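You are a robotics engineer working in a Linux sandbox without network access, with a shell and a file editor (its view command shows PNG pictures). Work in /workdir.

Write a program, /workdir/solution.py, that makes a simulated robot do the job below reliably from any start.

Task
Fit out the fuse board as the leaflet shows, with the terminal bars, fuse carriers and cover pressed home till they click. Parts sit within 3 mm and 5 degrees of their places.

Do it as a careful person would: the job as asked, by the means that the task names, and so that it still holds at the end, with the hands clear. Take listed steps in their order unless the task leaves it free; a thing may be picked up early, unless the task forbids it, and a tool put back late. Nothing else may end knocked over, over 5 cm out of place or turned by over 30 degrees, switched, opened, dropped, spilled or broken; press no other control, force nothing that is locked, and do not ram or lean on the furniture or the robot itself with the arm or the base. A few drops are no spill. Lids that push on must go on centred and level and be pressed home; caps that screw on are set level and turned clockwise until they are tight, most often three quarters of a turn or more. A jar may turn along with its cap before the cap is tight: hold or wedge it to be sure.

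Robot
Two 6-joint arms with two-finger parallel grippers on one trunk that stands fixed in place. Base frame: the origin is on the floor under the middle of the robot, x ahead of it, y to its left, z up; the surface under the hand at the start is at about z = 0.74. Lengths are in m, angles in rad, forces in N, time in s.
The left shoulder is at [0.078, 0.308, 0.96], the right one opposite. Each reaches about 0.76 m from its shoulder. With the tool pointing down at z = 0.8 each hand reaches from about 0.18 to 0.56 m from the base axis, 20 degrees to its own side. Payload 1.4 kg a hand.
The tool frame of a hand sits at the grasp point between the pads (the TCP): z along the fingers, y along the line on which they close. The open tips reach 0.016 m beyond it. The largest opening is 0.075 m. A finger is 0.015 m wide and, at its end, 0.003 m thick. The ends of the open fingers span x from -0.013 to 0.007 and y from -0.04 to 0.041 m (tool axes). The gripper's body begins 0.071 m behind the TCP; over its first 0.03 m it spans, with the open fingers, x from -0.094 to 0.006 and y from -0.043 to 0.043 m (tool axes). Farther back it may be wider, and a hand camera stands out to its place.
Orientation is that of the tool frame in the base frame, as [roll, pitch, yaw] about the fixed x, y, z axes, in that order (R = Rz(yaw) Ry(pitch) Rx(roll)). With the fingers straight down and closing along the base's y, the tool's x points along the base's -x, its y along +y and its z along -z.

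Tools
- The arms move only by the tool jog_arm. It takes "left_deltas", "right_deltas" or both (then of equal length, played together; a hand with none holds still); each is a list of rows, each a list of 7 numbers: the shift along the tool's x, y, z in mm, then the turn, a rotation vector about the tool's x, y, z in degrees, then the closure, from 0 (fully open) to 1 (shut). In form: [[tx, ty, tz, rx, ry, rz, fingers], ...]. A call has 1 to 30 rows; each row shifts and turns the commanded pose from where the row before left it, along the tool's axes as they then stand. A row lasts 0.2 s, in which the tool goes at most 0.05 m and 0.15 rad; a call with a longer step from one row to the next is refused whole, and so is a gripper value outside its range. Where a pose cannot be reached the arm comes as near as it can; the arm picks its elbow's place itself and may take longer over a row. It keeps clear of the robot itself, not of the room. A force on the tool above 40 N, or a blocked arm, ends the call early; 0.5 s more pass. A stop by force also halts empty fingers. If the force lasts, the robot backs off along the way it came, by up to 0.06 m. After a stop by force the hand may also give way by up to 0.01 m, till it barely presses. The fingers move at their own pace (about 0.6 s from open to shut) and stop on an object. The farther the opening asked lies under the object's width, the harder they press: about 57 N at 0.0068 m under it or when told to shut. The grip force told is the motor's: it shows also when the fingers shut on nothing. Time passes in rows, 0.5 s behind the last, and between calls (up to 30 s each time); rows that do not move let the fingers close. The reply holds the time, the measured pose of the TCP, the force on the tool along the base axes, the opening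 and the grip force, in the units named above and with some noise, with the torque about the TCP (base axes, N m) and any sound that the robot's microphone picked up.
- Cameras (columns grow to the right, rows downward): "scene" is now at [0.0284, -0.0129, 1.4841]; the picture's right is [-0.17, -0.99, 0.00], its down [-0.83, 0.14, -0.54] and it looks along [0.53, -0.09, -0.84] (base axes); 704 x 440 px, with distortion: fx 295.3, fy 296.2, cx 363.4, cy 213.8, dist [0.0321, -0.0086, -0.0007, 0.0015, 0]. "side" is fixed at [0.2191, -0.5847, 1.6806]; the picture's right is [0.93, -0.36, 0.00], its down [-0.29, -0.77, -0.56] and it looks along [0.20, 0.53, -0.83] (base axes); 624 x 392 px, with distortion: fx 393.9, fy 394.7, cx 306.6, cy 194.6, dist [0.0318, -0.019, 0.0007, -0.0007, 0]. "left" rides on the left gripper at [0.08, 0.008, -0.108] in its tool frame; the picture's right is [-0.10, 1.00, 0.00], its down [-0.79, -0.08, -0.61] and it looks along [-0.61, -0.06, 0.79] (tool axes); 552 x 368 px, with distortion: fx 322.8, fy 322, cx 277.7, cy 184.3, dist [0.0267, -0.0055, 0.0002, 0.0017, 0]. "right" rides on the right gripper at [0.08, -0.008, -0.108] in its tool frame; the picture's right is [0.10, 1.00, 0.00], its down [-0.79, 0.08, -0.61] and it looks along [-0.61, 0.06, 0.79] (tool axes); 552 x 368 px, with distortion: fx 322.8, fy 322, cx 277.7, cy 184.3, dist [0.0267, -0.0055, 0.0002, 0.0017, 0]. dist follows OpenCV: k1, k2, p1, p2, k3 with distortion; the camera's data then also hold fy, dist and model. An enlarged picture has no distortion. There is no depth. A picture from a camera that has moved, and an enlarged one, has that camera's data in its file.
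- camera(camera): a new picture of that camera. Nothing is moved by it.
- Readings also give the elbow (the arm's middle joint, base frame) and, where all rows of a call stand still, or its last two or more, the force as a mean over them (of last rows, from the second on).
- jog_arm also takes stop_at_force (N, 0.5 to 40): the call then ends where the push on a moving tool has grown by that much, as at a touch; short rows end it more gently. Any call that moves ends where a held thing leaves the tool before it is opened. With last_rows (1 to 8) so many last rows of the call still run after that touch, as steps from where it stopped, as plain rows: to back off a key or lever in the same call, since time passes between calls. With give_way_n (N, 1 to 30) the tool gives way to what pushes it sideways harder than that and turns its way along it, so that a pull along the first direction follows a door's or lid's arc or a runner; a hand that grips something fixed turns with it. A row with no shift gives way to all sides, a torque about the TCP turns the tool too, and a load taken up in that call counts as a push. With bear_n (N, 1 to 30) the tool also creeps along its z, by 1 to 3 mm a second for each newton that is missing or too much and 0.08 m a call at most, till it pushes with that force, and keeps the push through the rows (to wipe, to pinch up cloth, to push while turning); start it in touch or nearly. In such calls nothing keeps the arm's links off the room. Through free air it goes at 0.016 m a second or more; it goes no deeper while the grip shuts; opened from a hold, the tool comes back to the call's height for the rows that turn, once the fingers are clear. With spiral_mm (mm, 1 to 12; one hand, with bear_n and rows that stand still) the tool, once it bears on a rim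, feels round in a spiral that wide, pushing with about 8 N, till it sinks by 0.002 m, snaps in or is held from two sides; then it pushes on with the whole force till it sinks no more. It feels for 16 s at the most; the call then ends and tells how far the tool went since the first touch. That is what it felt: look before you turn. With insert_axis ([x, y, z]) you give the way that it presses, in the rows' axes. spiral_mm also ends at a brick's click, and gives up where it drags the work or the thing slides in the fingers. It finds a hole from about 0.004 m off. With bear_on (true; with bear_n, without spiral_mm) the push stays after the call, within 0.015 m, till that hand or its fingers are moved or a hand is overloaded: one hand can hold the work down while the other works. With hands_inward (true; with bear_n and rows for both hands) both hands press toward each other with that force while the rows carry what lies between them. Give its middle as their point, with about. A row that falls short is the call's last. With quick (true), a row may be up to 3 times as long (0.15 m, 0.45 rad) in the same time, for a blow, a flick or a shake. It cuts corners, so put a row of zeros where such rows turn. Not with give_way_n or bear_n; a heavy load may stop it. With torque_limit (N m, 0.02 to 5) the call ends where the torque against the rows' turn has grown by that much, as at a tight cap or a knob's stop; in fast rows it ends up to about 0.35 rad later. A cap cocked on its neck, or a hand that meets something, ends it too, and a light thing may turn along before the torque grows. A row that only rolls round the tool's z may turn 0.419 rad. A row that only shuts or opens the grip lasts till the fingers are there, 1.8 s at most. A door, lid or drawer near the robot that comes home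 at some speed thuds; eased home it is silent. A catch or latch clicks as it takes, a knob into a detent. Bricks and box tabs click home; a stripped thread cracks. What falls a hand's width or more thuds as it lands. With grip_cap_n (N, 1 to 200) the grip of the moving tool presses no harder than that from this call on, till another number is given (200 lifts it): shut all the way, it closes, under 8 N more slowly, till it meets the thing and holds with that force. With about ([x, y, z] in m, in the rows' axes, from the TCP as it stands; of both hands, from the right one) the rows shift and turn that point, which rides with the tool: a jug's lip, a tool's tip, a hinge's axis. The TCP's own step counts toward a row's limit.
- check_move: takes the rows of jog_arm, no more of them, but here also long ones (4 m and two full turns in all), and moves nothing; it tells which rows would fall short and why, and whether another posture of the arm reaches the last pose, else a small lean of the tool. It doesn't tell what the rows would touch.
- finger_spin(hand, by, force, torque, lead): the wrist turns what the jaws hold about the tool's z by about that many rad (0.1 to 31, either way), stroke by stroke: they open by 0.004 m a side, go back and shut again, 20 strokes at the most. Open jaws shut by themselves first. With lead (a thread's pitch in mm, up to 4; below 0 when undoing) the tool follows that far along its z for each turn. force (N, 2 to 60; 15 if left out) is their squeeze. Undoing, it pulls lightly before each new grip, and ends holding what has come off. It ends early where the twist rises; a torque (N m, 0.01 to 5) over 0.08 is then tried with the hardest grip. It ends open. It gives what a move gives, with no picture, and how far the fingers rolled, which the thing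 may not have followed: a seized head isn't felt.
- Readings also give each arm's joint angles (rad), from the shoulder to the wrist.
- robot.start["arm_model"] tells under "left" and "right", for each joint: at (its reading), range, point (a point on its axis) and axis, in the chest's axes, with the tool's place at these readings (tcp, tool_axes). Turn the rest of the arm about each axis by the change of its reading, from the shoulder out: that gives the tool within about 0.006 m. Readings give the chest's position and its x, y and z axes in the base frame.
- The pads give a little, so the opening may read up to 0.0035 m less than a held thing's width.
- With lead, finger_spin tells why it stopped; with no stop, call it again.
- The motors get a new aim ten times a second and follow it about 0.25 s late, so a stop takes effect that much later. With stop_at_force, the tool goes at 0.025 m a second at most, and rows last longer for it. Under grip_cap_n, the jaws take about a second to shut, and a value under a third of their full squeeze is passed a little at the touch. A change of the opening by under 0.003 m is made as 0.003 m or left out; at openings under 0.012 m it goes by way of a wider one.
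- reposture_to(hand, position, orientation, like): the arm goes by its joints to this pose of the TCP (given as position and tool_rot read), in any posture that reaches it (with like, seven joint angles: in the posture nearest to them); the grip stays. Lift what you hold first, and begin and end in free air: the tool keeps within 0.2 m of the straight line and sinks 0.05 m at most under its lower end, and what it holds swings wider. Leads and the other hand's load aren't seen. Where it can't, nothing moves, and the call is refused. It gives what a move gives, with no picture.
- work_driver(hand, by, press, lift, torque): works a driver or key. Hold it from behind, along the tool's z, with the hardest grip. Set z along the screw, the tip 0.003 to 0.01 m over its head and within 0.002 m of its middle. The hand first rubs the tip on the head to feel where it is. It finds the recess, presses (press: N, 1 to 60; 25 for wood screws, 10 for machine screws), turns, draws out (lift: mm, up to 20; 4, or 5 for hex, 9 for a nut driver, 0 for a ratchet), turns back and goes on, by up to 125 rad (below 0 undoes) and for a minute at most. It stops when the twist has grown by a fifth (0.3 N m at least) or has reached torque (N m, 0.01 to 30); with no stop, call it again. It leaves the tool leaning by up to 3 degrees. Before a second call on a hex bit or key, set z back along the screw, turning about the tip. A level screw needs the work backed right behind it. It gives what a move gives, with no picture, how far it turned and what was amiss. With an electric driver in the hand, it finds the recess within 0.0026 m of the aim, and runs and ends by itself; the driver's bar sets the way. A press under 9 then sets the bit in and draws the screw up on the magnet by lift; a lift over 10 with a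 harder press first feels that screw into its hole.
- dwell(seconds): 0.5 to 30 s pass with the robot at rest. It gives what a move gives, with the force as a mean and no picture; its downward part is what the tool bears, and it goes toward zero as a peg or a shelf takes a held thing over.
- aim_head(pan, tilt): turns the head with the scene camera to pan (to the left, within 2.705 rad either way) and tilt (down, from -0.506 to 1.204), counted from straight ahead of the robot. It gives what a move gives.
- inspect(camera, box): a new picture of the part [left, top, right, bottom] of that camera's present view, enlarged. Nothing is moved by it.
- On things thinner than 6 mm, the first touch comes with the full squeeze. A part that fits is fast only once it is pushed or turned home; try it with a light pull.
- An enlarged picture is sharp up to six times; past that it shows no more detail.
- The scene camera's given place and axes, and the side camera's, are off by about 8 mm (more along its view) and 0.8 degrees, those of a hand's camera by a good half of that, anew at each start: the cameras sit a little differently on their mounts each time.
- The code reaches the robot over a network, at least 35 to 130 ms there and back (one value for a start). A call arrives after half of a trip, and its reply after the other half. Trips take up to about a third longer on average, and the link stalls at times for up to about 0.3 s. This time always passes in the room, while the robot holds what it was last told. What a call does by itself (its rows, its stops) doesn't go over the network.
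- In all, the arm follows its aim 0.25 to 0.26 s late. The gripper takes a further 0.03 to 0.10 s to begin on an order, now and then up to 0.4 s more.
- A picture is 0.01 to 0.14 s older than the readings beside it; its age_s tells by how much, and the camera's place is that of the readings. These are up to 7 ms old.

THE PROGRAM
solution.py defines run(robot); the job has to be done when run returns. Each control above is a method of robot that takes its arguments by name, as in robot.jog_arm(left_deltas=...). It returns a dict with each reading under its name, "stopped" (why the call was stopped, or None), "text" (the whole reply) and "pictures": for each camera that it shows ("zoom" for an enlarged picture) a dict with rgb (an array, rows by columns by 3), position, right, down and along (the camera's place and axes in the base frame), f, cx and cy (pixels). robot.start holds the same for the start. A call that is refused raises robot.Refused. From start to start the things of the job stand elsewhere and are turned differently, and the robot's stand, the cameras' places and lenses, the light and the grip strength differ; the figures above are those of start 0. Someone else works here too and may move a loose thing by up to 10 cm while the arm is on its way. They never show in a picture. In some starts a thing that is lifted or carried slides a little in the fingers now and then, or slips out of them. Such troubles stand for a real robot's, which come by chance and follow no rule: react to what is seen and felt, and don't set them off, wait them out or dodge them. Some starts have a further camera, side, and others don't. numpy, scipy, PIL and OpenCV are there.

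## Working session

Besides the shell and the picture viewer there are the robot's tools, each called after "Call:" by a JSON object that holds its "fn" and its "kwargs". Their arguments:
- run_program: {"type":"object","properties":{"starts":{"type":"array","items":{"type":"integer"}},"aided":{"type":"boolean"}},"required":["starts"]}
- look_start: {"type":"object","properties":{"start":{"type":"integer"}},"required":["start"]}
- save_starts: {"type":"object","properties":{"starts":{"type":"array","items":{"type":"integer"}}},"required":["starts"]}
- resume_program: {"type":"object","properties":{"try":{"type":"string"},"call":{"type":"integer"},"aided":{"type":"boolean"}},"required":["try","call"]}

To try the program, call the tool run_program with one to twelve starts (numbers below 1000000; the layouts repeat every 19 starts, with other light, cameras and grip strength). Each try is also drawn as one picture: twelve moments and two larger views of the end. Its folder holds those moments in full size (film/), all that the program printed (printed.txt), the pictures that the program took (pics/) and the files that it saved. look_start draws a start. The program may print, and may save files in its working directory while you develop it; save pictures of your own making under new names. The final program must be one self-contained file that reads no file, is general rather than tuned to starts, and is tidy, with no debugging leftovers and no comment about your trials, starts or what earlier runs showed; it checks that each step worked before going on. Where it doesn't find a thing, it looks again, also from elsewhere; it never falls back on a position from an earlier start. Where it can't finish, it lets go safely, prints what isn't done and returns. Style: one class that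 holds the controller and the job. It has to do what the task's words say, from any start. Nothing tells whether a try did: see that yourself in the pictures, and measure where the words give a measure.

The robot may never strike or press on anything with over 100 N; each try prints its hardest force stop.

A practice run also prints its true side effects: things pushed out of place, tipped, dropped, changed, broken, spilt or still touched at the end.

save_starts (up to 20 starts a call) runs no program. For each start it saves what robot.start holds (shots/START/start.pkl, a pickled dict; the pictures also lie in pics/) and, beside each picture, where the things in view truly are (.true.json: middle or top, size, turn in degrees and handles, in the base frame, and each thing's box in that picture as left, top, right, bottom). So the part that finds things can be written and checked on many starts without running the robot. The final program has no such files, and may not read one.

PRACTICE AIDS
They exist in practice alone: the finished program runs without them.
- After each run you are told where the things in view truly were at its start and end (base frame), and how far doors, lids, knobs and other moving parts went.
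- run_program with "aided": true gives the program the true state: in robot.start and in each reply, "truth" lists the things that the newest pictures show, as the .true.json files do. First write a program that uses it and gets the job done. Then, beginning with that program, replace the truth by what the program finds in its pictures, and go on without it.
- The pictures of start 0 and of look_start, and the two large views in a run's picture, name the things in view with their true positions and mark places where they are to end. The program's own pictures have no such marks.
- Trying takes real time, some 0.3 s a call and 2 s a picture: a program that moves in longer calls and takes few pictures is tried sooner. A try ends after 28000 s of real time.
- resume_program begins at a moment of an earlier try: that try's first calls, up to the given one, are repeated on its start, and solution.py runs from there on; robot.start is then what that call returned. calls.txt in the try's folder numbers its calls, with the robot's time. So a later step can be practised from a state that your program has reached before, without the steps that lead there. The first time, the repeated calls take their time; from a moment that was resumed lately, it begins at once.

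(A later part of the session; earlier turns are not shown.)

```bash
cd /workdir && cat src/a_head.py src/b_models.py
```

```text
"""Fits out the fuse board: terminal bars, shields, fuse carriers and cover, in the leaflet's order.

The head camera finds the board and the loose parts. The hand cameras then fit box models of
the board and the parts to their pictures, which guides each grip and each insertion and
teaches the program how far the soft arms are from their readings.
Lengths are in mm and poses are 4x4 matrices, in the base frame unless said otherwise.
"""
from collections import Counter
from contextlib import suppress
from functools import cache
from itertools import product
from types import SimpleNamespace as Record

import cv2
import numpy as np
from scipy.optimize import least_squares
from scipy.spatial.transform import Rotation

TABLE_Z = 740.0


# ---------------------------------------------------------------- poses

def turn(vector):
    return cv2.Rodrigues(np.array(vector, float))[0]


def frame(position=(0, 0, 0), axes=None):
    pose = np.eye(4)
    pose[:3, 3] = position
    if axes is not None:
        pose[:3, :3] = axes
    return pose


def spin(x=0.0, y=0.0, z=0.0):
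    """A pure turn by a rotation vector in degrees."""
    return frame(axes=turn(np.radians([x, y, z])))


def raised(pose, height):
    return frame((0, 0, height)) @ pose


def inverse(pose):
    return frame(-pose[:3, :3].T @ pose[:3, 3], pose[:3, :3].T)


def apply(pose, points):
    return np.asarray(points, float) @ pose[:3, :3].T + pose[:3, 3]


def step(twist):
    return frame(twist[:3], turn(twist[3:]))


def between(a, b):
    """The shift and the rotation vector that lead from pose a to pose b, in a's axes."""
    axes = a[:3, :3].T
    return np.r_[axes @ (b[:3, 3] - a[:3, 3]), Rotation.from_matrix(axes @ b[:3, :3]).as_rotvec()]


def spread(shift, degrees):
    """Covariance of a pose from its standard deviations."""
    return np.diag(np.r_[np.broadcast_to(shift, 3), np.radians(np.broadcast_to(degrees, 3))] ** 2)


def carried(cov, pose):
    """The covariance of a frame with this pose, expressed in the frame that the pose is given in."""
    adjoint = np.kron(np.eye(2), pose[:3, :3])
    adjoint[:3, 3:] = np.cross(pose[:3, 3], pose[:3, :3].T).T
    return adjoint @ cov @ adjoint.T


def heading(pose):
    return np.degrees(np.arctan2(pose[1, 0], pose[0, 0]))


def levelled(pose, height=None):
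    """A pose with the same heading but no tilt, at the same or a given height."""
    return frame((*pose[:2, 3], pose[2, 3] if height is None else height)) @ spin(z=heading(pose))


def both_ways(angles):
    return (0, *(sign * angle for angle in angles for sign in (-1, 1)))


def cheapest(plans):
    return min(filter(None, plans), key=lambda plan: plan.cost, default=None)


# ---------------------------------------------------------------- what the things look like

RGB = dict(table=(155, 160, 152), wood=(185, 145, 85), housing=(75, 58, 52), frame=(45, 30, 25),
           cream=(225, 220, 185), paper=(240, 238, 215), brass=(205, 160, 55), brown=(75, 45, 35),
           green=(40, 130, 50), red=(190, 35, 30), white=(235, 235, 225), blue=(40, 60, 170),
           yellow=(225, 190, 30), clear=(125, 138, 132), steel=(170, 165, 160))
WAY_COLOURS = ("green", "red", "white", "blue", "red", "yellow", "white", "blue")

# The board's frame: x to the right, y away from the robot, z up from the table.
WAYS_X, WAYS_Y, WAY_PITCH, WAYS_TOP = -30.0, -12.6, 28.0, 45.9
CLIPS_X, CLIPS_Y, CLIPS_TOP = (-90.0, 30.0), 52.3, 45.5
HOUSING_TOP, POCKET_FLOOR = 35.5, 41.0

# A part's frame stands under the middle of its body, and the fingers close along its x.
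# size: the body (the cover's handle), which begins at the height `base`; below: how far it
# reaches under its frame; weight: in N; tip: the fingertips' height in a grip; slants: by how
# much the closing fingers may have to tip and turn it; leans, tilts: how the hand may lean and
# the part be tilted while it is fitted; entry: the height over its seat at which it clears all
# rims; caught: the height under which it has surely entered; firm: that under which it may be
# let go; pushes: in N, while it is held; release: how far the fingers open beside it in its
# seat; press: the height and the opening at which the fingertips press it home.
KINDS = dict(
    bar=Record(size=(10.0, 80.0, 14.0), base=0.0, below=0.0, radius=0.3, weight=0.8, tip=5.0,
               slants=((8, 0), (14, 0), (20, 0), (0, 20), (8, 20), (14, 20), (0, 35), (0, 50)),
               leans=(-35, -10), tilts=(2, 4, 6, 8, 10, 12),
               entry=7.0, caught=5.3, firm=5.3, pushes=(), release=10, press=(14.5, 0)),
    shield=Record(size=(22.0, 52.0, 14.0), base=0.0, below=0.0, radius=0.0, weight=0.1, tip=6.5,
                  slants=((0, 15), (0, 30)), leans=(-35, 40), tilts=(),
                  entry=7.0, caught=5.3, firm=5.3, pushes=(), release=3, press=(14, 0)),
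    carrier=Record(size=(20.0, 46.0, 20.0), base=0.0, below=18.0, radius=1.5, weight=0.2, tip=6.0,
                   slants=(), leans=(-35, 52), tilts=(),
                   entry=18.0, caught=14.0, firm=10.0, pushes=(11, 15, 19, 23), release=6, press=(20, 9)),
    cover=Record(size=(60.5, 9.5, 16.5), base=45.0, below=0.0, radius=1.0, weight=0.6, tip=48.0,
                 slants=(), leans=(-30, 30), tilts=(),
                 entry=41.5, caught=8.0, firm=7.0, pushes=(9, 14, 19), release=6, press=(45, 75)))
COVER_SIZE = (237.0, 68.0, 45.0)
SCREWS_Y, BLADES_Y = range(-33, 34, 11), (-14, 14)
RACK_TOP = 26.0
LEAFLET_SLOPE = 58.3


def block(x, y, z, size, colour, radius=0.0, weight=1.0):
    """A box that stands on the point x, y, z; its weight tells how much its edges count in a fit."""
    span = [(x - size[0] / 2, x + size[0] / 2), (y - size[1] / 2, y + size[1] / 2), (z, z + size[2])]
    return span, RGB[colour], radius, weight


def solid(blocks, grooves=()):
    """A model made of boxes; grooves are points on dark lines that run along its x."""
    span, colour, radius, weight = (np.array(column, float) for column in zip(*blocks))
    return Record(span=span, colour=colour, radius=radius, weight=weight, grooves=np.reshape(grooves, (-1, 3)))


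def corners(model):
    return np.concatenate([model.span[:, (0, 1, 2), sides] for sides in product((0, 1), repeat=3)])


def part_model(kind, colour, racked=False):
    """A part's model, with the stretch of rack that it stands in if it is racked."""
    shape, grooves = KINDS[kind], []
    blocks = [block(0, 0, shape.base, shape.size, colour, shape.radius)]
    if kind == "bar":
        blocks += [block(0, y, shape.size[2], (5.3, 5.3, 1), "steel", weight=0) for y in SCREWS_Y]
        grooves = list(product((-1.5, 0, 1.5), SCREWS_Y, [shape.size[2] + 1.1]))
    if kind == "carrier":
        blocks += [block(0, y, -shape.below, (6, 2, shape.below), "brass") for y in BLADES_Y]
    if kind == "cover":
        blocks.append(block(0, 0, 0, COVER_SIZE, "clear", weight=0))
    if racked:
        blocks += [block(0, 0, -RACK_TOP, (64, 53, RACK_TOP - 0.2), "wood", weight=0),
                   block(0, 0, -RACK_TOP, (64, 66, 8), "wood", weight=0),
                   *(block(0, y, -0.2, (64, 4.5, 0.1), "housing", weight=0) for y in BLADES_Y)]
    return solid(blocks, grooves)


def board_blocks():
    top = HOUSING_TOP
    blocks = [block(0, 0, 0, (360.7, 170.1, 11.3), "wood"),
              block(0, 0, 8, (318.6, 142.7, top - 8), "housing", 2),
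              block(WAYS_X, -57.7, top, (224, 18.2, 0.1), "paper"),
              block(128, -54.7, top, (42.3, 10.2, 0.1), "paper"),
              block(128, -9.8, top - 3, (39.9, 60.1, 15.2), "cream", 2),
              block(128, -16, top + 12, (18, 12, 10), "red", 1, 0),
              block(WAYS_X, WAYS_Y, top, (229.2, 59.4, WAYS_TOP - top), "frame", weight=0.3)]
    for x in CLIPS_X:
        blocks.append(block(x, CLIPS_Y, top, (83.4, 11, 2.9), "cream"))
        for end in (-1, 1):
            blocks.append(block(x + end * 43.1, CLIPS_Y, top, (2.8, 19, CLIPS_TOP - top), "cream"))
            blocks += [block(x + end * 34.8, CLIPS_Y + side * 8.1, top, (13.8, 2.8, CLIPS_TOP - top), "cream")
                       for side in (-1, 1)]
    return blocks


def leaflet_blocks():
    """The leaflet lying flat, from the middle of its lower edge, with its largest patches of print."""
    patches = ((100, 44, 146, 68), (-103, 49, 125, 50), (-154, 227, 80, 32), (-60, 122, 300, 36), (115, 207, 170, 42))
    return [block(0, 150.5, -3, (423, 301, 3), "paper"),
            *(block(x, y, 0, (width, height, 0.1), "housing" if n < 3 else "table", weight=float(n == 0))
              for n, (x, y, width, height) in enumerate(patches))]


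def seats():
    """The parts' places on the board, in the leaflet's order and with the numbers of its steps."""
    def seat(number, name, kind, colour, position, yaw=0):
        return Record(step=number, name=name, kind=kind, colour=colour, pose=frame(position) @ spin(z=yaw),
                      filled=False, done=False, pushed=0)
    ways = [(n, colour, WAYS_X + WAY_PITCH * (n - 3.5)) for n, colour in enumerate(WAY_COLOURS)]
    return ([seat(2, f"terminal bar {n + 1}", "bar", "brass", (x, CLIPS_Y, HOUSING_TOP + 2.9), 90)
             for n, x in enumerate(CLIPS_X)]
            + [seat(3 + n // 4, f"{colour} shield of way {n + 1}", "shield", colour, (x, WAYS_Y, POCKET_FLOOR))
               for n, colour, x in ways]
            + [seat(5 + n // 4, f"{colour} carrier of way {n + 1}", "carrier", colour, (x, WAYS_Y, POCKET_FLOOR + 14))
               for n, colour, x in ways]
            + [seat(7, "cover", "cover", "brown", (WAYS_X, WAYS_Y, HOUSING_TOP))])


def top_of(kind):
    return KINDS[kind].base + KINDS[kind].size[2]


# The hand in its tool frame. A finger is two convex pieces, with y counted from its pad.
FINGER = (np.array([(6, 0, 15.5), (6, 3, 15.5), (-6, 0, 15.5), (-6, 3, 15.5),
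                    (6, 0, -12), (6, 8, -12), (-33, 0, -12)]),
          np.array([(6, 0, -12), (6, 8, -12), (-33, 0, -12),
                    (9, 25, -58), (9, 25, -75), (-80, -1, -60), (6, 0, -75)]))
APEX = np.array([6, 1.67, 15.5])
FULL_OPENING = 75.0
```

```bash
cd /workdir && sed -n 1,380p src/f_job.py
```

```text
# ---------------------------------------------------------------- the controller and the job

LEANS = (-35, -30, -25, -20, -15, -10, 0, 10, 15, 20, 25, 30, 35, 40, 44, 48, 52, 56, 60, 64)
DOWN = 5.0    # a shield that stands no higher over its seat than this is all the way in
FLEX = 0.45    # mm for each newton by which the arm bends without its readings showing it
AIMS = ((-0.6, 0), (-2.2, 0), (1.2, 0), (-0.6, 2), (-0.6, -2), (-4, 0), (3, 0),
        (-2.5, 2), (-2.5, -2), (1.2, 2), (1.2, -2), (-0.6, 0))    # where to try when a part lands on a rim
NUDGES = ((0, 0), (-4, 0), (4, 0), (0, 2), (0, -2))    # sideways forces that free a part hanging on an edge
PUSHES = (4, 10, 14, 18, 21, 24, 27, 30)    # the forces with which the fingertips press a part home
GRIP_DOUBT = spread((0.6, 1.8, 1.5), (1.5, 1, 1))    # of a part's pose in the hand
SHAKE = (0, 0.5, -0.5, 0.5, -0.5, 0)    # small rolls of the hand, which free the joints from their friction


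class FuseBoardJob:
    """Steps that fail raise RuntimeError; the hand then lets go, looks again and tries anew."""

    def __init__(self, robot):
        self.robot = robot
        self.sizes = {name: picture["rgb"].shape[1::-1] for name, picture in robot.start["pictures"].items()}
        self.arms = [make_arm(name, robot.start) for name in ("left", "right")]
        self.seats, self.loose, self.mirages = seats(), [], []
        self.board = self.leaflet = self.head = self.whole = self.working = self.pressed = None
        self.take_readings(robot.start)
        for arm in self.arms:
            arm.aim = arm.read
            arm.eye = inverse(make_view(robot.start["pictures"][arm.name]).told) @ arm.read

    # ------------------------------------------------------------ moving

    def take_readings(self, reply):
        if self.pressed is not None and any(sound in str(reply.get("heard")) for sound in ("snap", "click")):
            self.pressed.filled = self.pressed.done = True
        for arm in self.arms:
            axes = Rotation.from_euler("xyz", reply[f"{arm.name}_tool_rot"]).as_matrix()
            arm.read = frame(np.array(reply[f"{arm.name}_position"]) * 1000, axes)
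            arm.joints = solve(arm, arm.read, np.array(reply[f"{arm.name}_joint angles"])[JOINTS])[0]
            arm.pose = true_pose(arm, arm.joints)
            arm.opening = reply[f"{arm.name}_opening"] * 1000
            arm.force = np.array(reply[f"{arm.name}_ft_force"])

    def send(self, arm, aims=(), pace=30.0, still=0, pushing=False):
        """Leads the command through poses, in rows rounded as the robot rounds them; False if a push is stopped."""
        rows = []
        for aim in aims:
            start, twist = arm.aim, between(arm.aim, aim)
            count = int(max(np.linalg.norm(twist[:3]) / pace, np.linalg.norm(twist[3:]) / 0.12)) + 1
            for n in range(1, count + 1):
                row = between(arm.aim, start @ step(twist * n / count))
                rows.append([*row[:3].round(1), *np.degrees(row[3:]).round(2), arm.closure])
                arm.aim = arm.aim @ frame(rows[-1][:3]) @ spin(*rows[-1][3:6])
        rows = np.array(rows + [[0] * 6 + [arm.closure]] * still, float).tolist()
        for first in range(0, len(rows), 30):
            reply = self.robot.jog_arm(**{f"{arm.name}_deltas": rows[first:first + 30]})
            self.take_readings(reply)
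            if reply["stopped"] or "out of reach" in reply["text"]:
                self.hold_still(arm, reply)
                if pushing and reply["stopped"]:
                    return False
                raise RuntimeError(f"the {arm.name} arm was stopped: {reply['stopped'] or 'out of reach'}")
        return True

    def hold_still(self, arm, reply):
        """A stop changes the command by an unknown amount; this sets it to the pose of the reply."""
        arm.aim = arm.read
        with suppress(self.robot.Refused):
            self.take_readings(self.robot.reposture_to(
                hand=arm.name, position=reply[f"{arm.name}_position"], orientation=reply[f"{arm.name}_tool_rot"],
                like=reply[f"{arm.name}_joint angles"]))

    def set_fingers(self, arm, opening):
        arm.closure = float(np.clip(1 - opening / FULL_OPENING, 0, 1))
        for _ in range(3):
            with suppress(RuntimeError):
                return self.send(arm, still=3)
        raise RuntimeError(f"the {arm.name} fingers do not move")

    def reach(self, arm, target):
        joints, room = joints_for(arm, target)
        if room < 2:
            raise RuntimeError(f"the {arm.name} arm cannot reach {target[:3, 3].round()}")
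        return joints

    def command(self, arm, target, force=0.0, point=None, aside=(0, 0)):
        """The command that holds the tool at a pose while a point of it pushes down, and perhaps aside."""
        joints = self.reach(arm, target)
        weight = 0 if arm.held is None else KINDS[arm.held.thing.kind].weight
        lead = give(arm, joints, (*aside, weight - force), (0, 0, 0) if point is None else point - target[:3, 3])
        return frame(arm.trim) @ forward(arm, np.clip(joints + lead, arm.low + 0.02, arm.high - 0.02))[0]

    def glide(self, arm, target, pace=10.0, shake=SHAKE):
        """Goes straight to a nearby pose; gives how far the tool stays off, along the base axes."""
        aim = self.command(arm, target)
        self.send(arm, [aim @ spin(z=roll) for roll in shake], pace)
        return (arm.pose - target)[:3, 3]

    def settle(self, arm, target, within=1.0, pace=10.0, rounds=5):
        """Glides to a pose and trims the command until the tool is there."""
        for count in range(rounds):
            miss = self.glide(arm, target, pace)
            note('  settle', miss) #DEV
            if np.linalg.norm(miss[:2]) < within and abs(miss[2]) < 2 + within:
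                break
            arm.trim = np.clip(arm.trim - (0.4 if count else 0.15) * miss, (-4, -4, -4), (4, 4, 12))
        return miss

    def rise(self, arm, height, pace=6.0):
        """Goes straight up, and a little towards the robot if the arm is at full stretch."""
        target = drawn_back(arm, raised(arm.pose, height), 7)
        for _ in range(3):
            if self.glide(arm, target, pace, SHAKE[-3:])[2] > -4:
                break

    def sweep(self, arm, *stations, pace=35.0):
        """A free move by the joints, through these joint angles."""
        path = [solve(arm, arm.aim, arm.joints)[0]]
        for joints in stations:
            path += list(np.linspace(path[-1], joints, int(np.abs(joints - path[-1]).max() / 0.11) + 2)[1:])
        arm.trim = np.zeros(3)
        self.send(arm, [forward(arm, joints)[0] for joints in path[1:]], pace)

    def obstacles(self, without=None):
        things = [(thing.model, thing.pose) for thing in self.loose if thing is not without]
        return [(self.board_model(), self.board), self.leaflet, *things]

    def travel(self, arm, target):
        """Goes to a pose over everything in between, and not along the leaflet at the back."""
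        points = hand_points(FULL_OPENING * (1 - arm.closure) if arm.held is None else arm.opening)
        if arm.held is not None:
            points = np.r_[points, apply(arm.held.pose, surface_points(arm.held.model))]
        start, obstacles = arm.pose, self.obstacles()
        drawn = [frame((min(0, 600 - pose[0, 3]), 0, 0)) @ pose for pose in (start, target)]
        way = [start, *drawn, target] if np.linalg.norm((start - target)[:2, 3]) > 60 else [start, target]
        level = min(max(start[2, 3], target[2, 3]), min(start[2, 3], target[2, 3]) + 60)
        floor = TABLE_Z + (62 if len(way) > 2 else 15)
        for lift in (0, 12, 25, 40, 55, 70, 90, 115):
            stations = [joints_for(arm, drawn_back(arm, raised(pose, max(0, level + lift - pose[2, 3])), 11))[0]
                        for pose in way]
            swept = np.concatenate([apply(true_pose(arm, joints), points)
                                    for a, b in zip(stations, stations[1:])
                                    for joints in np.linspace(a, b, int(np.abs(a - b).max() / 0.04) + 2)])
            if swept[:, 2].min() > floor and clearance(swept, obstacles) > 12:
                break
        pace = 35 if arm.held is None else 25
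        if level + lift > start[2, 3] + 10:
            self.sweep(arm, stations[0], pace=pace)
        self.sweep(arm, *stations[1:], pace=pace)
        if np.linalg.norm((true_pose(arm, stations[-1]) - target)[:3, 3]) > 2:
            self.sweep(arm, self.reach(arm, target), pace=15)

    def park(self, arm):
        """Takes the hand out of the head camera's view and out of the other hand's way."""
        target = pointing((170, arm.side * 540, 950), arm.side * 45)
        if self.board is None:
            self.sweep(arm, self.reach(arm, target))
        elif np.linalg.norm((arm.pose - target)[:3, 3]) > 60:
            self.travel(arm, target)

    def approach(self, arm, target, opening):
        """Parks the other hand and brings this one, empty, to a pose."""
        self.park(self.arms[arm is self.arms[0]])
        self.working, arm.closure = arm, float(1 - opening / FULL_OPENING)
        self.travel(arm, target)

    def bear(self, arm, target, force, point=None, aside=(0, 0)):
        """Pushes a point down with a force; gives how far the tool is off the target."""
        aim = self.command(arm, target, force, point, aside)
        kept_up = self.send(arm, [aim @ spin(z=roll) for roll in SHAKE[-3:]], pace=10, pushing=True)
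        miss = (arm.pose - target)[:3, 3] + (0, 0, FLEX * force * kept_up)
        note('bear', force, np.array(aside, float), arm.force, miss, between(target, arm.pose)[3:] * 57.3, self.pressed and self.pressed.done) #DEV
        return miss

    def strength(self, arm, target, point):
        """The hardest push that the arm can keep up in this pose."""
        return MOST_GIVE / np.abs(give(arm, joints_for(arm, target)[0], (0, 0, -1), point - target[:3, 3])).max()

    # ------------------------------------------------------------ seeing

    def picture(self, camera, box=None):
        box = (0, 0, *self.sizes[camera]) if box is None else box
        return make_view(self.robot.inspect(camera=camera, box=[int(side) for side in box])["pictures"]["zoom"])

    def zoom_on(self, camera, x, y):
        """An enlarged picture of the head camera that holds this stretch of the table."""
        pixels = project(self.whole, apply(inverse(camera), list(product(x, y, (TABLE_Z, TABLE_Z + 50)))))
        return self.picture("scene", [*np.maximum(pixels.min(0), 0), *np.minimum(pixels.max(0), self.sizes["scene"])])

    def board_model(self, without=None):
        blocks = board_blocks()
        for seat in self.seats:
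            if seat.filled and seat is not without:
                shape = KINDS[seat.kind]
                size = np.abs(seat.pose[:3, :3] @ shape.size)
                blocks.append(block(*apply(seat.pose, (0, 0, shape.base)), size, seat.colour, shape.radius, 0.4))
        return solid(blocks)

    def find_the_board(self):
        """Finds the board, from it the head camera's true pose, and the leaflet behind it."""
        for pan, tilt in ((0.0, 0.95), (0.15, 0.9), (-0.15, 1.0)):
            self.take_readings(self.robot.aim_head(pan=pan, tilt=tilt))
            self.whole = self.picture("scene")
            rough = find_board(self.whole)
            if rough is None:
                continue
            x, y = rough[:2, 3]
            view = self.zoom_on(self.whole.told, (x - 110, x + 110), (y - 215, y + 215))
            fit = locate(view, self.board_model(), inverse(view.told) @ rough, spread(8, 1.5))
            if fit.quality > 0.5:
                board = levelled(view.told @ fit.pose, TABLE_Z)
                self.head = board @ inverse(fit.pose)
                self.leaflet = find_leaflet(self.whole, self.head, board)
                if self.leaflet is not None:
                    self.board = board
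                    return
        raise RuntimeError("the board and its leaflet are not to be seen")

    def unseen(self):
        """The kinds and colours of the parts that are neither on the board nor known to lie elsewhere."""
        wanted = Counter((seat.kind, seat.colour) for seat in self.seats if not seat.filled)
        return list((wanted - Counter((thing.kind, thing.colour) for thing in self.loose)).elements())

    def take_stock(self, views, camera):
        """Adds the parts that these pictures show beside the things that are known already."""
        for view, (model, pose) in product(views, self.obstacles() + self.mirages):
            for span in model.span:
                hide(view, apply(inverse(camera) @ pose, list(product(*span))), 1)
        chart = table_map(views, camera)
        self.loose += find_parts(chart, self.unseen())
        note('stock', len(self.loose), [(t.kind, t.colour, t.pose[:2, 3].round(), t.info) for t in chart.found if len(views) == 1], self.unseen()) #DEV

    def survey(self):
        """Finds the parts that are not yet on the board; the hands look for those hidden from the head."""
        for arm in self.arms:
            self.park(arm)
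        self.loose = []
        self.take_stock([self.zoom_on(self.head, (290, 810), (y - 240, y + 240)) for y in (-340, 0, 340)], self.head)
        self.mirages = []
        note('survey', len(self.loose)) #DEV
        for arm, (x, y) in product(self.arms[::-1], ((540, 470), (540, 380), (530, 290), (490, 200), (440, 110))):
            if self.unseen():
                self.approach(arm, drawn_back(arm, pointing((x, arm.side * y, 880), -arm.side * 80), 12), 0)
                self.take_stock([self.look(arm)], arm.pose @ inverse(arm.eye))

    def calibrate_camera(self, arm):
        """Finds where the hand's camera truly sits from the fingertips, which stay dark on any background."""
        def misfit(twist):
            return np.r_[(project(view, apply(arm.eye @ step(twist), tips)) - found).ravel(),
                         twist[:3] * 0.05, twist[3:] * 40]
        self.set_fingers(arm, FULL_OPENING)
        tips, pictures = (APEX + (0, arm.opening / 2, 0)) * [(1, -1, 1), (1, 1, 1)], []
        for x, y, lean in ((300, 350, -10), (280, 280, -15), (260, 380, -20), (330, 420, -5), (250, 310, -10)):
            self.sweep(arm, self.reach(arm, pointing((x, arm.side * y, 930), 0, lean)))
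            view = self.picture(arm.name)
            pictures.append(view.rgb)
            view.rgb = np.max(pictures, 0)
            found = [find_apex(view, pixel) for pixel in project(view, apply(arm.eye, tips))]
            if len(pictures) >= 3 and all(pixel is not None for pixel in found):
                result = least_squares(misfit, np.zeros(6))
                note('eye', result.x * DEG, result.cost) #DEV
                if result.cost < 1.0:
                    arm.eye = arm.eye @ step(result.x)
                    return
        raise RuntimeError(f"the {arm.name} fingertips are not to be seen")

    def calibrate_arm(self, arm):
        """Looks at the board from several postures to learn the arm's errors."""
        self.park(self.arms[arm is self.arms[0]])
        good = 0
        for x, y, z, yaw, lean in ((80, -60, 160, 0, 15), (30, -30, 125, 0, 35), (110, -40, 120, 75, -20),
                                   (100, -70, 140, -25, 10), (60, -50, 170, 20, 25), (20, -80, 150, 0, 20)):
            target = pointing(apply(self.board, (-arm.side * x, y, z)), arm.side * yaw, lean)
            self.sweep(arm, self.reach(arm, drawn_back(arm, target, 14)))
            good += self.sight_board(arm, self.look(arm), tries=1200 if good else 3000) is not None
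            if good == 3:
                return
        raise RuntimeError(f"the {arm.name} camera does not make out the board")

    def look(self, arm):
        view = self.picture(arm.name)
        hide_hand(view, arm.eye, arm.opening)
        return view

    def sight_board(self, arm, view, covered=(), tries=800):
        """Learns from the board where the arm is; gives the board's pose in the camera's frame, or None."""
        view = Record(**{**vars(view), "free": view.free.copy()})
        if len(covered):
            hide(view, covered, 6)
        doubt, tool = tool_doubt(arm), inverse(self.board) @ arm.pose
        fit = locate(view, self.board_model(), arm.eye @ inverse(tool), carried(doubt, tool), tries=tries)
        seen = self.board @ inverse(fit.pose) @ arm.eye
        cov, surprise = carried(fit.cov, inverse(seen) @ self.board), between(arm.pose, seen)
        note('board', fit.match, fit.quality, surprise * DEG, np.sqrt(np.diag(cov)) * DEG) #DEV
        if fit.match < 0.5 or fit.quality < 0.45 or surprise @ np.linalg.solve(doubt + cov, surprise) > 50:
            return None
        learn(arm, seen, cov)
        arm.pose = true_pose(arm, arm.joints)
        return fit.pose

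    def sight_loose(self, arm, thing, closely=None):
        """A loose part's pose as this arm has to reckon with it here; closely: its pose in the last sighting."""
        view, camera = self.look(arm), arm.eye @ inverse(arm.pose)
        others = [(model, camera @ place) for model, place in self.obstacles(thing)
                  if np.linalg.norm((place - thing.pose)[:2, 3]) < 90 + 0.9 * model.span.max()]
        doubt = carried(tool_doubt(arm), inverse(thing.pose) @ arm.pose) + spread((3, 3, 1), (0.3, 0.3, 5))
        guesses = [] if closely is None else [(closely, spread(1.5, (0.4, 0.4, 2)))]
        for pose, cov in (*guesses, (thing.pose, doubt)):
            fit = locate(view, thing.model, camera @ pose, cov, others, tries=600)
            note('loose', fit.match, fit.quality, between(camera @ pose, fit.pose) * DEG) #DEV
            if fit.match > 0.5 and fit.quality > 0.45:
                pose = levelled(inverse(camera) @ fit.pose)
                thing.pose = levelled(pose, thing.pose[2, 3])
                return pose
        self.mirages.append((thing.model, thing.pose))
        raise RuntimeError(f"the {thing.colour} {thing.kind} is not where it was")

    def sight_held(self, arm, view):
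        """Measures anew how the part lies in the hand, where it may have slid; tells whether it was made out."""
        held = arm.held
        others = [(self.board_model(), arm.eye @ inverse(arm.pose) @ self.board)]
        near, far = (locate(view, held.model, arm.eye @ held.gripped, cov, others, tries=500)
                     for cov in (GRIP_DOUBT, GRIP_DOUBT + spread((0.3, 5, 4), (9, 1, 1))))
        for fit in near, far: note('held', fit.match, fit.quality, between(arm.eye @ held.gripped, fit.pose) * DEG) #DEV
        slid = far.match + far.quality > near.match + near.quality + 0.22
        fit = far if slid else near
        if fit.quality > 0.4:
            held.pose = inverse(arm.eye) @ fit.pose
            held.gripped = held.pose if slid else held.gripped
        return fit.quality > 0.4

    def lies_flat(self, arm, seat):
        """Tells whether a part that has been let go is seen to lie flat in its seat."""
        view, model = self.look(arm), part_model(seat.kind, seat.colour)
        place = arm.eye @ inverse(arm.pose) @ self.board @ seat.pose
        board = self.sight_board(arm, view, apply(raised(place, 2), corners(model)[::len(model.span)]))
        board = place @ inverse(seat.pose) if board is None else board
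        fit = locate(view, model, board @ raised(seat.pose, 1), spread((0.8, 1, 2.5), (4, 3, 1)),
                     [(self.board_model(seat), board)], tries=500)
        off = between(board @ seat.pose, fit.pose)
        note('seated', fit.match, fit.quality, off * DEG) #DEV
        return fit.quality > 0.4 and np.linalg.norm(off[:3]) < 2.5 and np.linalg.norm(off[3:]) < np.radians(4)

    # ------------------------------------------------------------ planning

    def strain(self, arm, tool, opening, obstacles, least_room=9):
        """A cost for a tool pose, from the room that joints and hand have and from mishaps at like poses."""
        points = apply(tool, hand_points(opening))
        if points[:, 2].min() < TABLE_Z - 3.5 or np.linalg.norm(apply(tool, WRIST) - arm.points[0]) > WRIST_REACH:
            return np.inf
        room = joints_for(arm, raised(tool, 10))[1]
        gap = clearance(points, obstacles) if room > least_room else 0
        shunned = sum(15 + 25 * (np.linalg.norm(between(pose, tool)[3:]) < 0.15)
                      for pose in arm.failures if np.linalg.norm((pose - tool)[:3, 3]) < 30)
        return np.inf if gap < 0.5 else 0.15 * max(0, 22 - room) ** 2 + 8 * max(0, 3 - gap) + shunned

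    def hands(self, least=-90, most=90):
        return [(number, lean) for number in (0, 1) for lean in LEANS if least <= lean <= most]

    def ways_to_take(self, thing, pose, hands, slants=()):
        """The best grip on a thing at this pose, for each (arm's number, lean) that has one."""
        around, points, ways = self.obstacles(thing), surface_points(thing.model), {}
        slants = [(0, 0), *dict.fromkeys((a * roll, b * skew) for roll, skew in slants for a in (-1, 1) for b in (-1, 1)
                                         if clearance(apply(pose @ spin(z=b * skew), points), around) > 4)]
        for hand, (roll, skew), flip, slack in product(hands, slants, (0, 180), (14, 8)):
            cost, best = 1.5 * abs(roll) + 0.7 * abs(skew) + 14 - slack, ways.get(hand, Record(cost=np.inf))
            if cost < best.cost:
                grip = grasp(thing.kind, hand[1], flip, roll, skew)
                opening = opening_for(thing.kind, hand[1], roll, skew, slack)
                cost += self.strain(self.arms[hand[0]], pose @ grip, opening, around)
                if cost < best.cost:
                    ways[hand] = Record(cost=cost, grip=grip, opening=opening)
                    ways[hand].roll, ways[hand].skew = roll, skew #DEV
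        return ways

    def ways_to_set(self, thing, goal, hands, tilts=()):
        """The best turn of a held thing at its goal, for each (arm's number, lean) that has one."""
        width, around, ways = KINDS[thing.kind].size[0], self.obstacles(thing), {}
        for (number, lean), flip, tilt in product(hands, (0, 180), both_ways(tilts)):
            turned = spin(z=flip) @ frame((0, 0, 0.09 * abs(tilt))) @ spin(y=tilt)
            tool = raised(goal @ turned @ grasp(thing.kind, lean), 3)
            cost = self.strain(self.arms[number], tool, width + 2, around) + 3 * abs(tilt) + 0.5 * abs(lean - 5)
            if cost < ways.get((number, lean), Record(cost=np.inf)).cost:
```

```bash
cd /workdir && sed -n 380,760p src/f_job.py
```

```text
            if cost < ways.get((number, lean), Record(cost=np.inf)).cost:
                ways[number, lean] = Record(cost=cost, turned=turned)
        return ways

    def plan(self, thing, takings, settings):
        """The best pair of a way to take a thing and a way to set it down, or None."""
        return cheapest(Record(thing=thing, arm=self.arms[number], lean=lean, take=take, spot=None,
                               turned=settings[number, lean].turned,
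                               cost=take.cost + settings[number, lean].cost + 10 * (self.arms[number] is not self.working))
                        for (number, lean), take in takings.items() if (number, lean) in settings)

    def plan_relay(self, thing, takings, settings):
        """A plan that takes a thing to a free spot on the table, from where it can be fitted."""
        hands = sorted(takings, key=lambda hand: takings[hand].cost + 0.5 * abs(hand[1]))[:3]
        around, points, plans = self.obstacles(thing), surface_points(thing.model), []
        for x, y, yaw in product((360, 405, 470), range(-120, 361, 60), (-90, -45, 0, 45)):
            spot = frame((x, y, TABLE_Z)) @ spin(z=yaw)
            if clearance(apply(spot, points), around) > 25:
                there = self.plan(thing, takings, self.ways_to_set(thing, spot, hands))
                onward = there and self.plan(thing, self.ways_to_take(thing, spot, settings), settings)
                if onward:
                    there.spot = spot
                    there.cost += onward.cost + 0.03 * np.linalg.norm((spot - thing.pose)[:2, 3])
                    plans.append(there)
        return cheapest(plans)

    def plan_drag(self, thing):
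        """A plan that hooks a far part from behind and draws it nearer along the table."""
        around, plans = self.obstacles(thing), []
        for arm, lean, flip, beyond in product(self.arms, range(-58, 59, 4), (0, 180), (10, 7, 4)):
            grip = hook(thing.kind, lean, flip, beyond)
            back = -np.sign(lean) * (thing.pose @ spin(z=flip))[:3, 0]
            cost = self.strain(arm, thing.pose @ grip, 0, around, 4) if abs(lean) > 20 else np.inf
            for length in range(15, 151, 15) if cost < np.inf else ():
                pose = frame(back * length) @ thing.pose
                if (clearance(apply(pose, surface_points(thing.model)), around) < 18
                        or self.strain(arm, pose @ grip, 0, around, 4) == np.inf):
                    break
                plans.append(Record(thing=thing, arm=arm, grip=grip, shift=back * length,
                                    cost=cost + 0.5 * abs(lean) - 3 * beyond + max(pose[0, 3], 660) + 0.1 * length))
        return cheapest(plans)

    # ------------------------------------------------------------ handling parts

    def holds(self, arm):
        return arm.held is not None and abs(arm.opening - KINDS[arm.held.thing.kind].size[0]) < 4

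    def pick(self, plan):
        """Takes a part and lifts it; gives False if, seen from near, it calls for another plan."""
        arm, thing, take, shape = plan.arm, plan.thing, plan.take, KINDS[plan.thing.kind]
        over, arm.goal = top_of(thing.kind) - shape.tip + 9, thing.pose @ take.grip
        self.approach(arm, drawn_back(arm, raised(arm.goal, over + 16), 9), take.opening)
        pose = self.sight_loose(arm, thing)
        if joints_for(arm, raised(pose @ take.grip, 10))[1] < 6:
            return False
        self.settle(arm, drawn_back(arm, raised(pose @ take.grip, over), 5), 2.0)
        target = self.sight_loose(arm, thing, pose) @ take.grip
        miss = self.settle(arm, target, 1.2, pace=3, rounds=4)
        if miss[2] > 3.2:
            raise RuntimeError(f"the fingers do not get down beside the {thing.colour} {thing.kind}")
        self.set_fingers(arm, 0)
        note('gripped', miss, arm.opening) #DEV
        if abs(arm.opening - shape.size[0]) > 4:
            self.set_fingers(arm, max(take.opening, arm.opening + 6))
            raise RuntimeError(f"the fingers missed the {thing.colour} {thing.kind}")
        self.loose = [other for other in self.loose if other is not thing]
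        held = inverse(grasp(thing.kind, plan.lean))
        held = held @ frame(-miss @ (target @ held)[:3, :3] * (0, 1, 1))
        rest = arm.joints if plan.spot is None else joints_for(arm, plan.spot @ plan.turned @ inverse(held))[0]
        arm.held = Record(thing=thing, model=part_model(thing.kind, thing.colour), pose=held, gripped=held, rest=rest)
        self.send(arm, [self.command(arm, drawn_back(arm, raised(arm.pose, shape.below + rise), 5))
                        for rise in (3, 8, 14, 22)], pace=5)
        if not self.holds(arm):
            raise RuntimeError(f"the {thing.colour} {thing.kind} has slipped out of the hand")
        return True

    def let_go(self, arm, target, slack):
        """Keeps the part lightly down on its place, opens the fingers a little and takes them straight up."""
        kind = arm.held.thing.kind
        with suppress(RuntimeError):
            self.send(arm, [self.command(arm, target, 1.2)], pace=15)
        note('eased', (arm.pose - target)[:3, 3]) #DEV
        arm.held = None
        self.set_fingers(arm, KINDS[kind].size[0] + slack)
        self.rise(arm, top_of(kind) - KINDS[kind].tip + 16, pace=4)

    def put_down(self, arm):
        """Stands the held part on its resting place on the table, or in the rack's slots."""
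        thing, below, goal = arm.held.thing, KINDS[arm.held.thing.kind].below, true_pose(arm, arm.held.rest)
        self.travel(arm, drawn_back(arm, raised(goal, below + 22), 9))
        for offset in AIMS:
            target = drawn_back(arm, frame((*offset, 0)) @ goal, 5)
            self.settle(arm, drawn_back(arm, raised(target, below + 8), 5), 1.0 if below else 3.0)
            self.glide(arm, target, pace=2)
            if self.bear(arm, target, 2)[2] < 9:
                break
        thing.pose = levelled(arm.pose @ arm.held.pose, thing.pose[2, 3])
        self.let_go(arm, target, 10)
        self.loose.append(thing)

    def drag(self, plan):
        """Hooks a part from behind with the shut fingers and draws it along the table."""
        arm, thing = plan.arm, plan.thing
        arm.goal = thing.pose @ plan.grip
        self.approach(arm, drawn_back(arm, raised(arm.goal, 30), 11), 0)
        pose = self.sight_loose(arm, thing)
        if joints_for(arm, raised(pose @ plan.grip, 10))[1] < 2.5:
            return
        self.settle(arm, raised(pose @ plan.grip, 14), 2.0)
        target = self.sight_loose(arm, thing, pose) @ plan.grip
        self.glide(arm, target, pace=3)
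        note('hooked', (arm.pose - target)[:3, 3]) #DEV
        self.send(arm, [self.command(arm, frame(plan.shift * share) @ target, 1.5) for share in np.linspace(0, 1, 8)],
                  pace=6)
        note('dragged', (arm.pose - target)[:3, 3], arm.force) #DEV
        self.rise(arm, 30)
        thing.pose = frame(plan.shift) @ thing.pose
        self.sight_loose(arm, thing)

    def line_up(self, arm, place, height):
        """Holds the part true over a place; gives the tool's pose for the part at that place."""
        for count in range(4):
            self.settle(arm, raised(place @ inverse(arm.held.pose), height + (0 if count else 5)), 1.0 if count else 2.5)
            view = self.look(arm)
            seen = self.sight_held(arm, view)
            board = self.sight_board(arm, view, apply(arm.eye @ arm.held.pose, corners(arm.held.model)))
            if seen and board is not None and count:
                note('off', (self.board @ inverse(board) @ arm.eye @ arm.held.pose - place)[:3, 3]) #DEV
                break
        target = place @ inverse(arm.held.pose)
        if np.linalg.norm((arm.pose - target)[:2, 3]) > 1:
            self.settle(arm, raised(target, height))
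        return target

    def press_in(self, arm, target, seat):
        """Lowers the held part into its seat and presses it down; the seat is filled if it goes in."""
        shape, self.pressed = KINDS[seat.kind], seat
        point = apply(target @ arm.held.pose, (0, 0, shape.base + shape.size[2] / 2))
        self.glide(arm, target, pace=2)
        height = self.bear(arm, target, 4, point)[2]
        if height > shape.caught:
            return
        most = max(self.strength(arm, target, point) + 2, 11)
        for force in (force for force in shape.pushes if force <= most and not seat.done):
            for aside in NUDGES:
                height = self.bear(arm, target, force, point, aside)[2]
                if height < shape.firm or seat.done:
                    break
        seat.filled = seat.done or height < shape.firm

    def insert(self, seat, plan):
        """Fits the held part into its seat, trying all round the aim if it lands on a rim."""
        arm, shape, place = plan.arm, KINDS[seat.kind], self.board @ seat.pose @ plan.turned
        target = arm.goal = place @ inverse(arm.held.pose)
        for offset in AIMS:
            try:
                if np.linalg.norm((arm.pose - target)[:2, 3]) > 20:
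                    self.travel(arm, raised(target, shape.entry + 16))
                target = self.line_up(arm, frame((*offset, 0)) @ place, shape.entry + 6)
                self.press_in(arm, target, seat)
            except RuntimeError as mishap:
                note('mishap', mishap) #DEV
                print(f"{seat.name}: {mishap}")
                if not seat.filled:
                    self.retreat(arm)
            if seat.filled or not self.holds(arm):
                break
        if not seat.filled:
            raise RuntimeError(f"the {seat.name} is not in")
        self.let_go(arm, target, shape.release)
        if seat.kind == "shield":
            seat.done = self.lies_flat(arm, seat)
        else: self.lies_flat(arm, seat) #DEV

    def plan_push(self, seat, gripping):
        """The arm, tool pose and opening with which a part in its seat can be pressed hardest, and the point."""
        place, shape = self.board @ seat.pose, KINDS[seat.kind]
        point, opening = apply(place, (0, 0, shape.press[0])), shape.size[0] + 5 if gripping else shape.press[1]
        if gripping:
            targets = [raised(place @ grasp(seat.kind, lean, flip), 5) for flip in (0, 180) for lean in range(0, 50, 5)]
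        else:
            targets = [poking(point, yaw, lean) for yaw in (-30, -15, 0, 15, 30) for lean in range(0, 50, 5)]
        around = [(self.board_model(seat), self.board), *self.obstacles()[1:]]
        return cheapest(Record(arm=arm, target=target, opening=opening, point=point,
                               cost=0.3 * self.strain(arm, raised(target, 4), opening, around)
                               + 4 * (arm is not self.working) - self.strength(arm, target, point))
                        for arm, target in product(self.arms, targets))

    def push_home(self, seat):
        """Presses a part that lies in its seat, ever harder until it clicks.

        The fingertips do that from above; but they can tip a tall carrier over, so that is gripped if it will serve.
        """
        gripping = seat.kind == "carrier" and seat.pushed % 3 < 2
        plan = self.plan_push(seat, gripping)
        arm, target, seat.pushed = plan.arm, plan.target, seat.pushed + 1
        note('== push', seat.name, arm.name, gripping, between(pointing(plan.point), target)[3:] * 57.3, self.strength(arm, target, plan.point)) #DEV
        arm.goal, over = target, 14 + 6 * gripping
        self.approach(arm, raised(target, over + 14), plan.opening)
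        self.sight_board(arm, self.look(arm))
        self.settle(arm, raised(target, over), 1.0)
        self.pressed = seat
        first = self.glide(arm, target, pace=3)
        try:
            if gripping and first[2] < 5:
                self.set_fingers(arm, 0)
            for force in PUSHES if arm.closure == 1 or not gripping else ():
                miss = self.bear(arm, target, force, plan.point)
                seat.done |= seat.kind == "shield" and miss[2] < DOWN
                drift = np.abs((miss - first) @ self.board[:3, :2]) / (3 + 3 * gripping, 4 + 0.2 * force)
                if seat.done or drift.max() > 1 or not -8 < miss[2] < 13:
                    break
        finally:
            self.send(arm, [self.command(arm, raised(target, -3 * gripping), 1.2 * gripping)], pace=15, pushing=True)
            self.set_fingers(arm, plan.opening)
        self.rise(arm, over + 11, pace=4)
        self.lies_flat(arm, seat) #DEV
        if not seat.done:
            raise RuntimeError(f"the {seat.name} does not click")

    def fill(self, seat):
        """Gets a fitting part into a seat, by way of the table if it lies awkwardly."""
        things = [thing for thing in self.loose if (thing.kind, thing.colour) == (seat.kind, seat.colour)]
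        if not things:
            raise RuntimeError(f"there is no {seat.colour} {seat.kind} to be seen")
        shape = KINDS[seat.kind]
        settings = self.ways_to_set(things[0], self.board @ seat.pose, self.hands(*shape.leans), shape.tilts)
        slants = () if shape.tilts else shape.slants
        for _ in range(8):
            plan = cheapest(self.plan(thing, self.ways_to_take(thing, thing.pose, settings, slants), settings)
                            for thing in things)
            if plan:
                note('==', seat.name, plan.arm.name, plan.lean, plan.take.roll, plan.take.skew, plan.take.opening, plan.cost, 'tilt', np.degrees(np.arcsin(plan.turned[2, 0]))) #DEV
                if self.pick(plan):
                    return self.insert(seat, plan)
                continue
            takings = [self.ways_to_take(thing, thing.pose, self.hands(), shape.slants) for thing in things]
            plan = cheapest(self.plan_relay(thing, ways, settings) for thing, ways in zip(things, takings) if ways)
            if plan:
                note('== relay', plan.thing.pose[:2, 3], plan.arm.name, plan.lean, plan.take.roll, plan.take.skew, plan.take.opening, plan.cost, plan.spot[:2, 3], heading(plan.spot)) #DEV
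                if self.pick(plan):
                    self.put_down(plan.arm)
                continue
            plan = cheapest(self.plan_drag(thing) for thing in things)
            if not plan:
                break
            note('== drag', plan.thing.pose[:2, 3], plan.arm.name, plan.shift) #DEV
            self.drag(plan)
        raise RuntimeError(f"the {seat.colour} {seat.kind} cannot be got at")

    def prepare(self):
        for arm in self.arms:
            self.calibrate_camera(arm)
            self.park(arm)
        self.find_the_board()
        for arm in self.arms:
            self.calibrate_arm(arm)
        self.survey()

    def retreat(self, arm):
        """Lifts the hand clear, also through the stops that friction causes at full stretch."""
        target = drawn_back(arm, raised(arm.pose, 30), 16)
        for _ in range(6):
            with suppress(RuntimeError):
                self.glide(arm, target, 6, [0])
                return

    def free_hand(self):
        """After a mishap: lifts the working hand clear and puts what it holds back where that came from."""
        arm, self.pressed = self.working, None
        if arm is not None:
            self.retreat(arm)
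            if self.holds(arm):
                self.put_down(arm)
            arm.held = None

    def persist(self, seat, task, state):
        """Works on a seat until it is in this state, looking the table over again after each mishap."""
        for arm in self.arms:
            arm.failures = []
        for attempt in range(7):
            try:
                if attempt:
                    self.free_hand()
                    self.survey()
                if not getattr(seat, state):
                    task(seat)
                self.pressed = None
                return
            except RuntimeError as mishap:
                note('MISHAP', mishap) #DEV
                print(f"{seat.name}: {mishap}")
                if self.working is not None:
                    self.working.failures.append(self.working.goal)
        raise RuntimeError(f"the {seat.name} could not be fitted")

    def run(self):
        try:
            self.prepare()
            for number in sorted({seat.step for seat in self.seats}):
                for task, state in ((self.fill, "filled"), (self.push_home, "done")):
                    for seat in self.seats:
                        if seat.step == number:
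                            self.persist(seat, task, state)
        except RuntimeError as mishap:
            print(f"Stopping: {mishap}.")
            for _ in range(3):
                with suppress(RuntimeError):
                    self.free_hand()
        for arm in self.arms:
            with suppress(RuntimeError):
                self.park(arm)
        missing = [seat.name for seat in self.seats if not seat.done]
        print("Not done: " + ", ".join(missing) + "." if missing else "The fuse board is fitted out.")


def run(robot):
    FuseBoardJob(robot).run()
```

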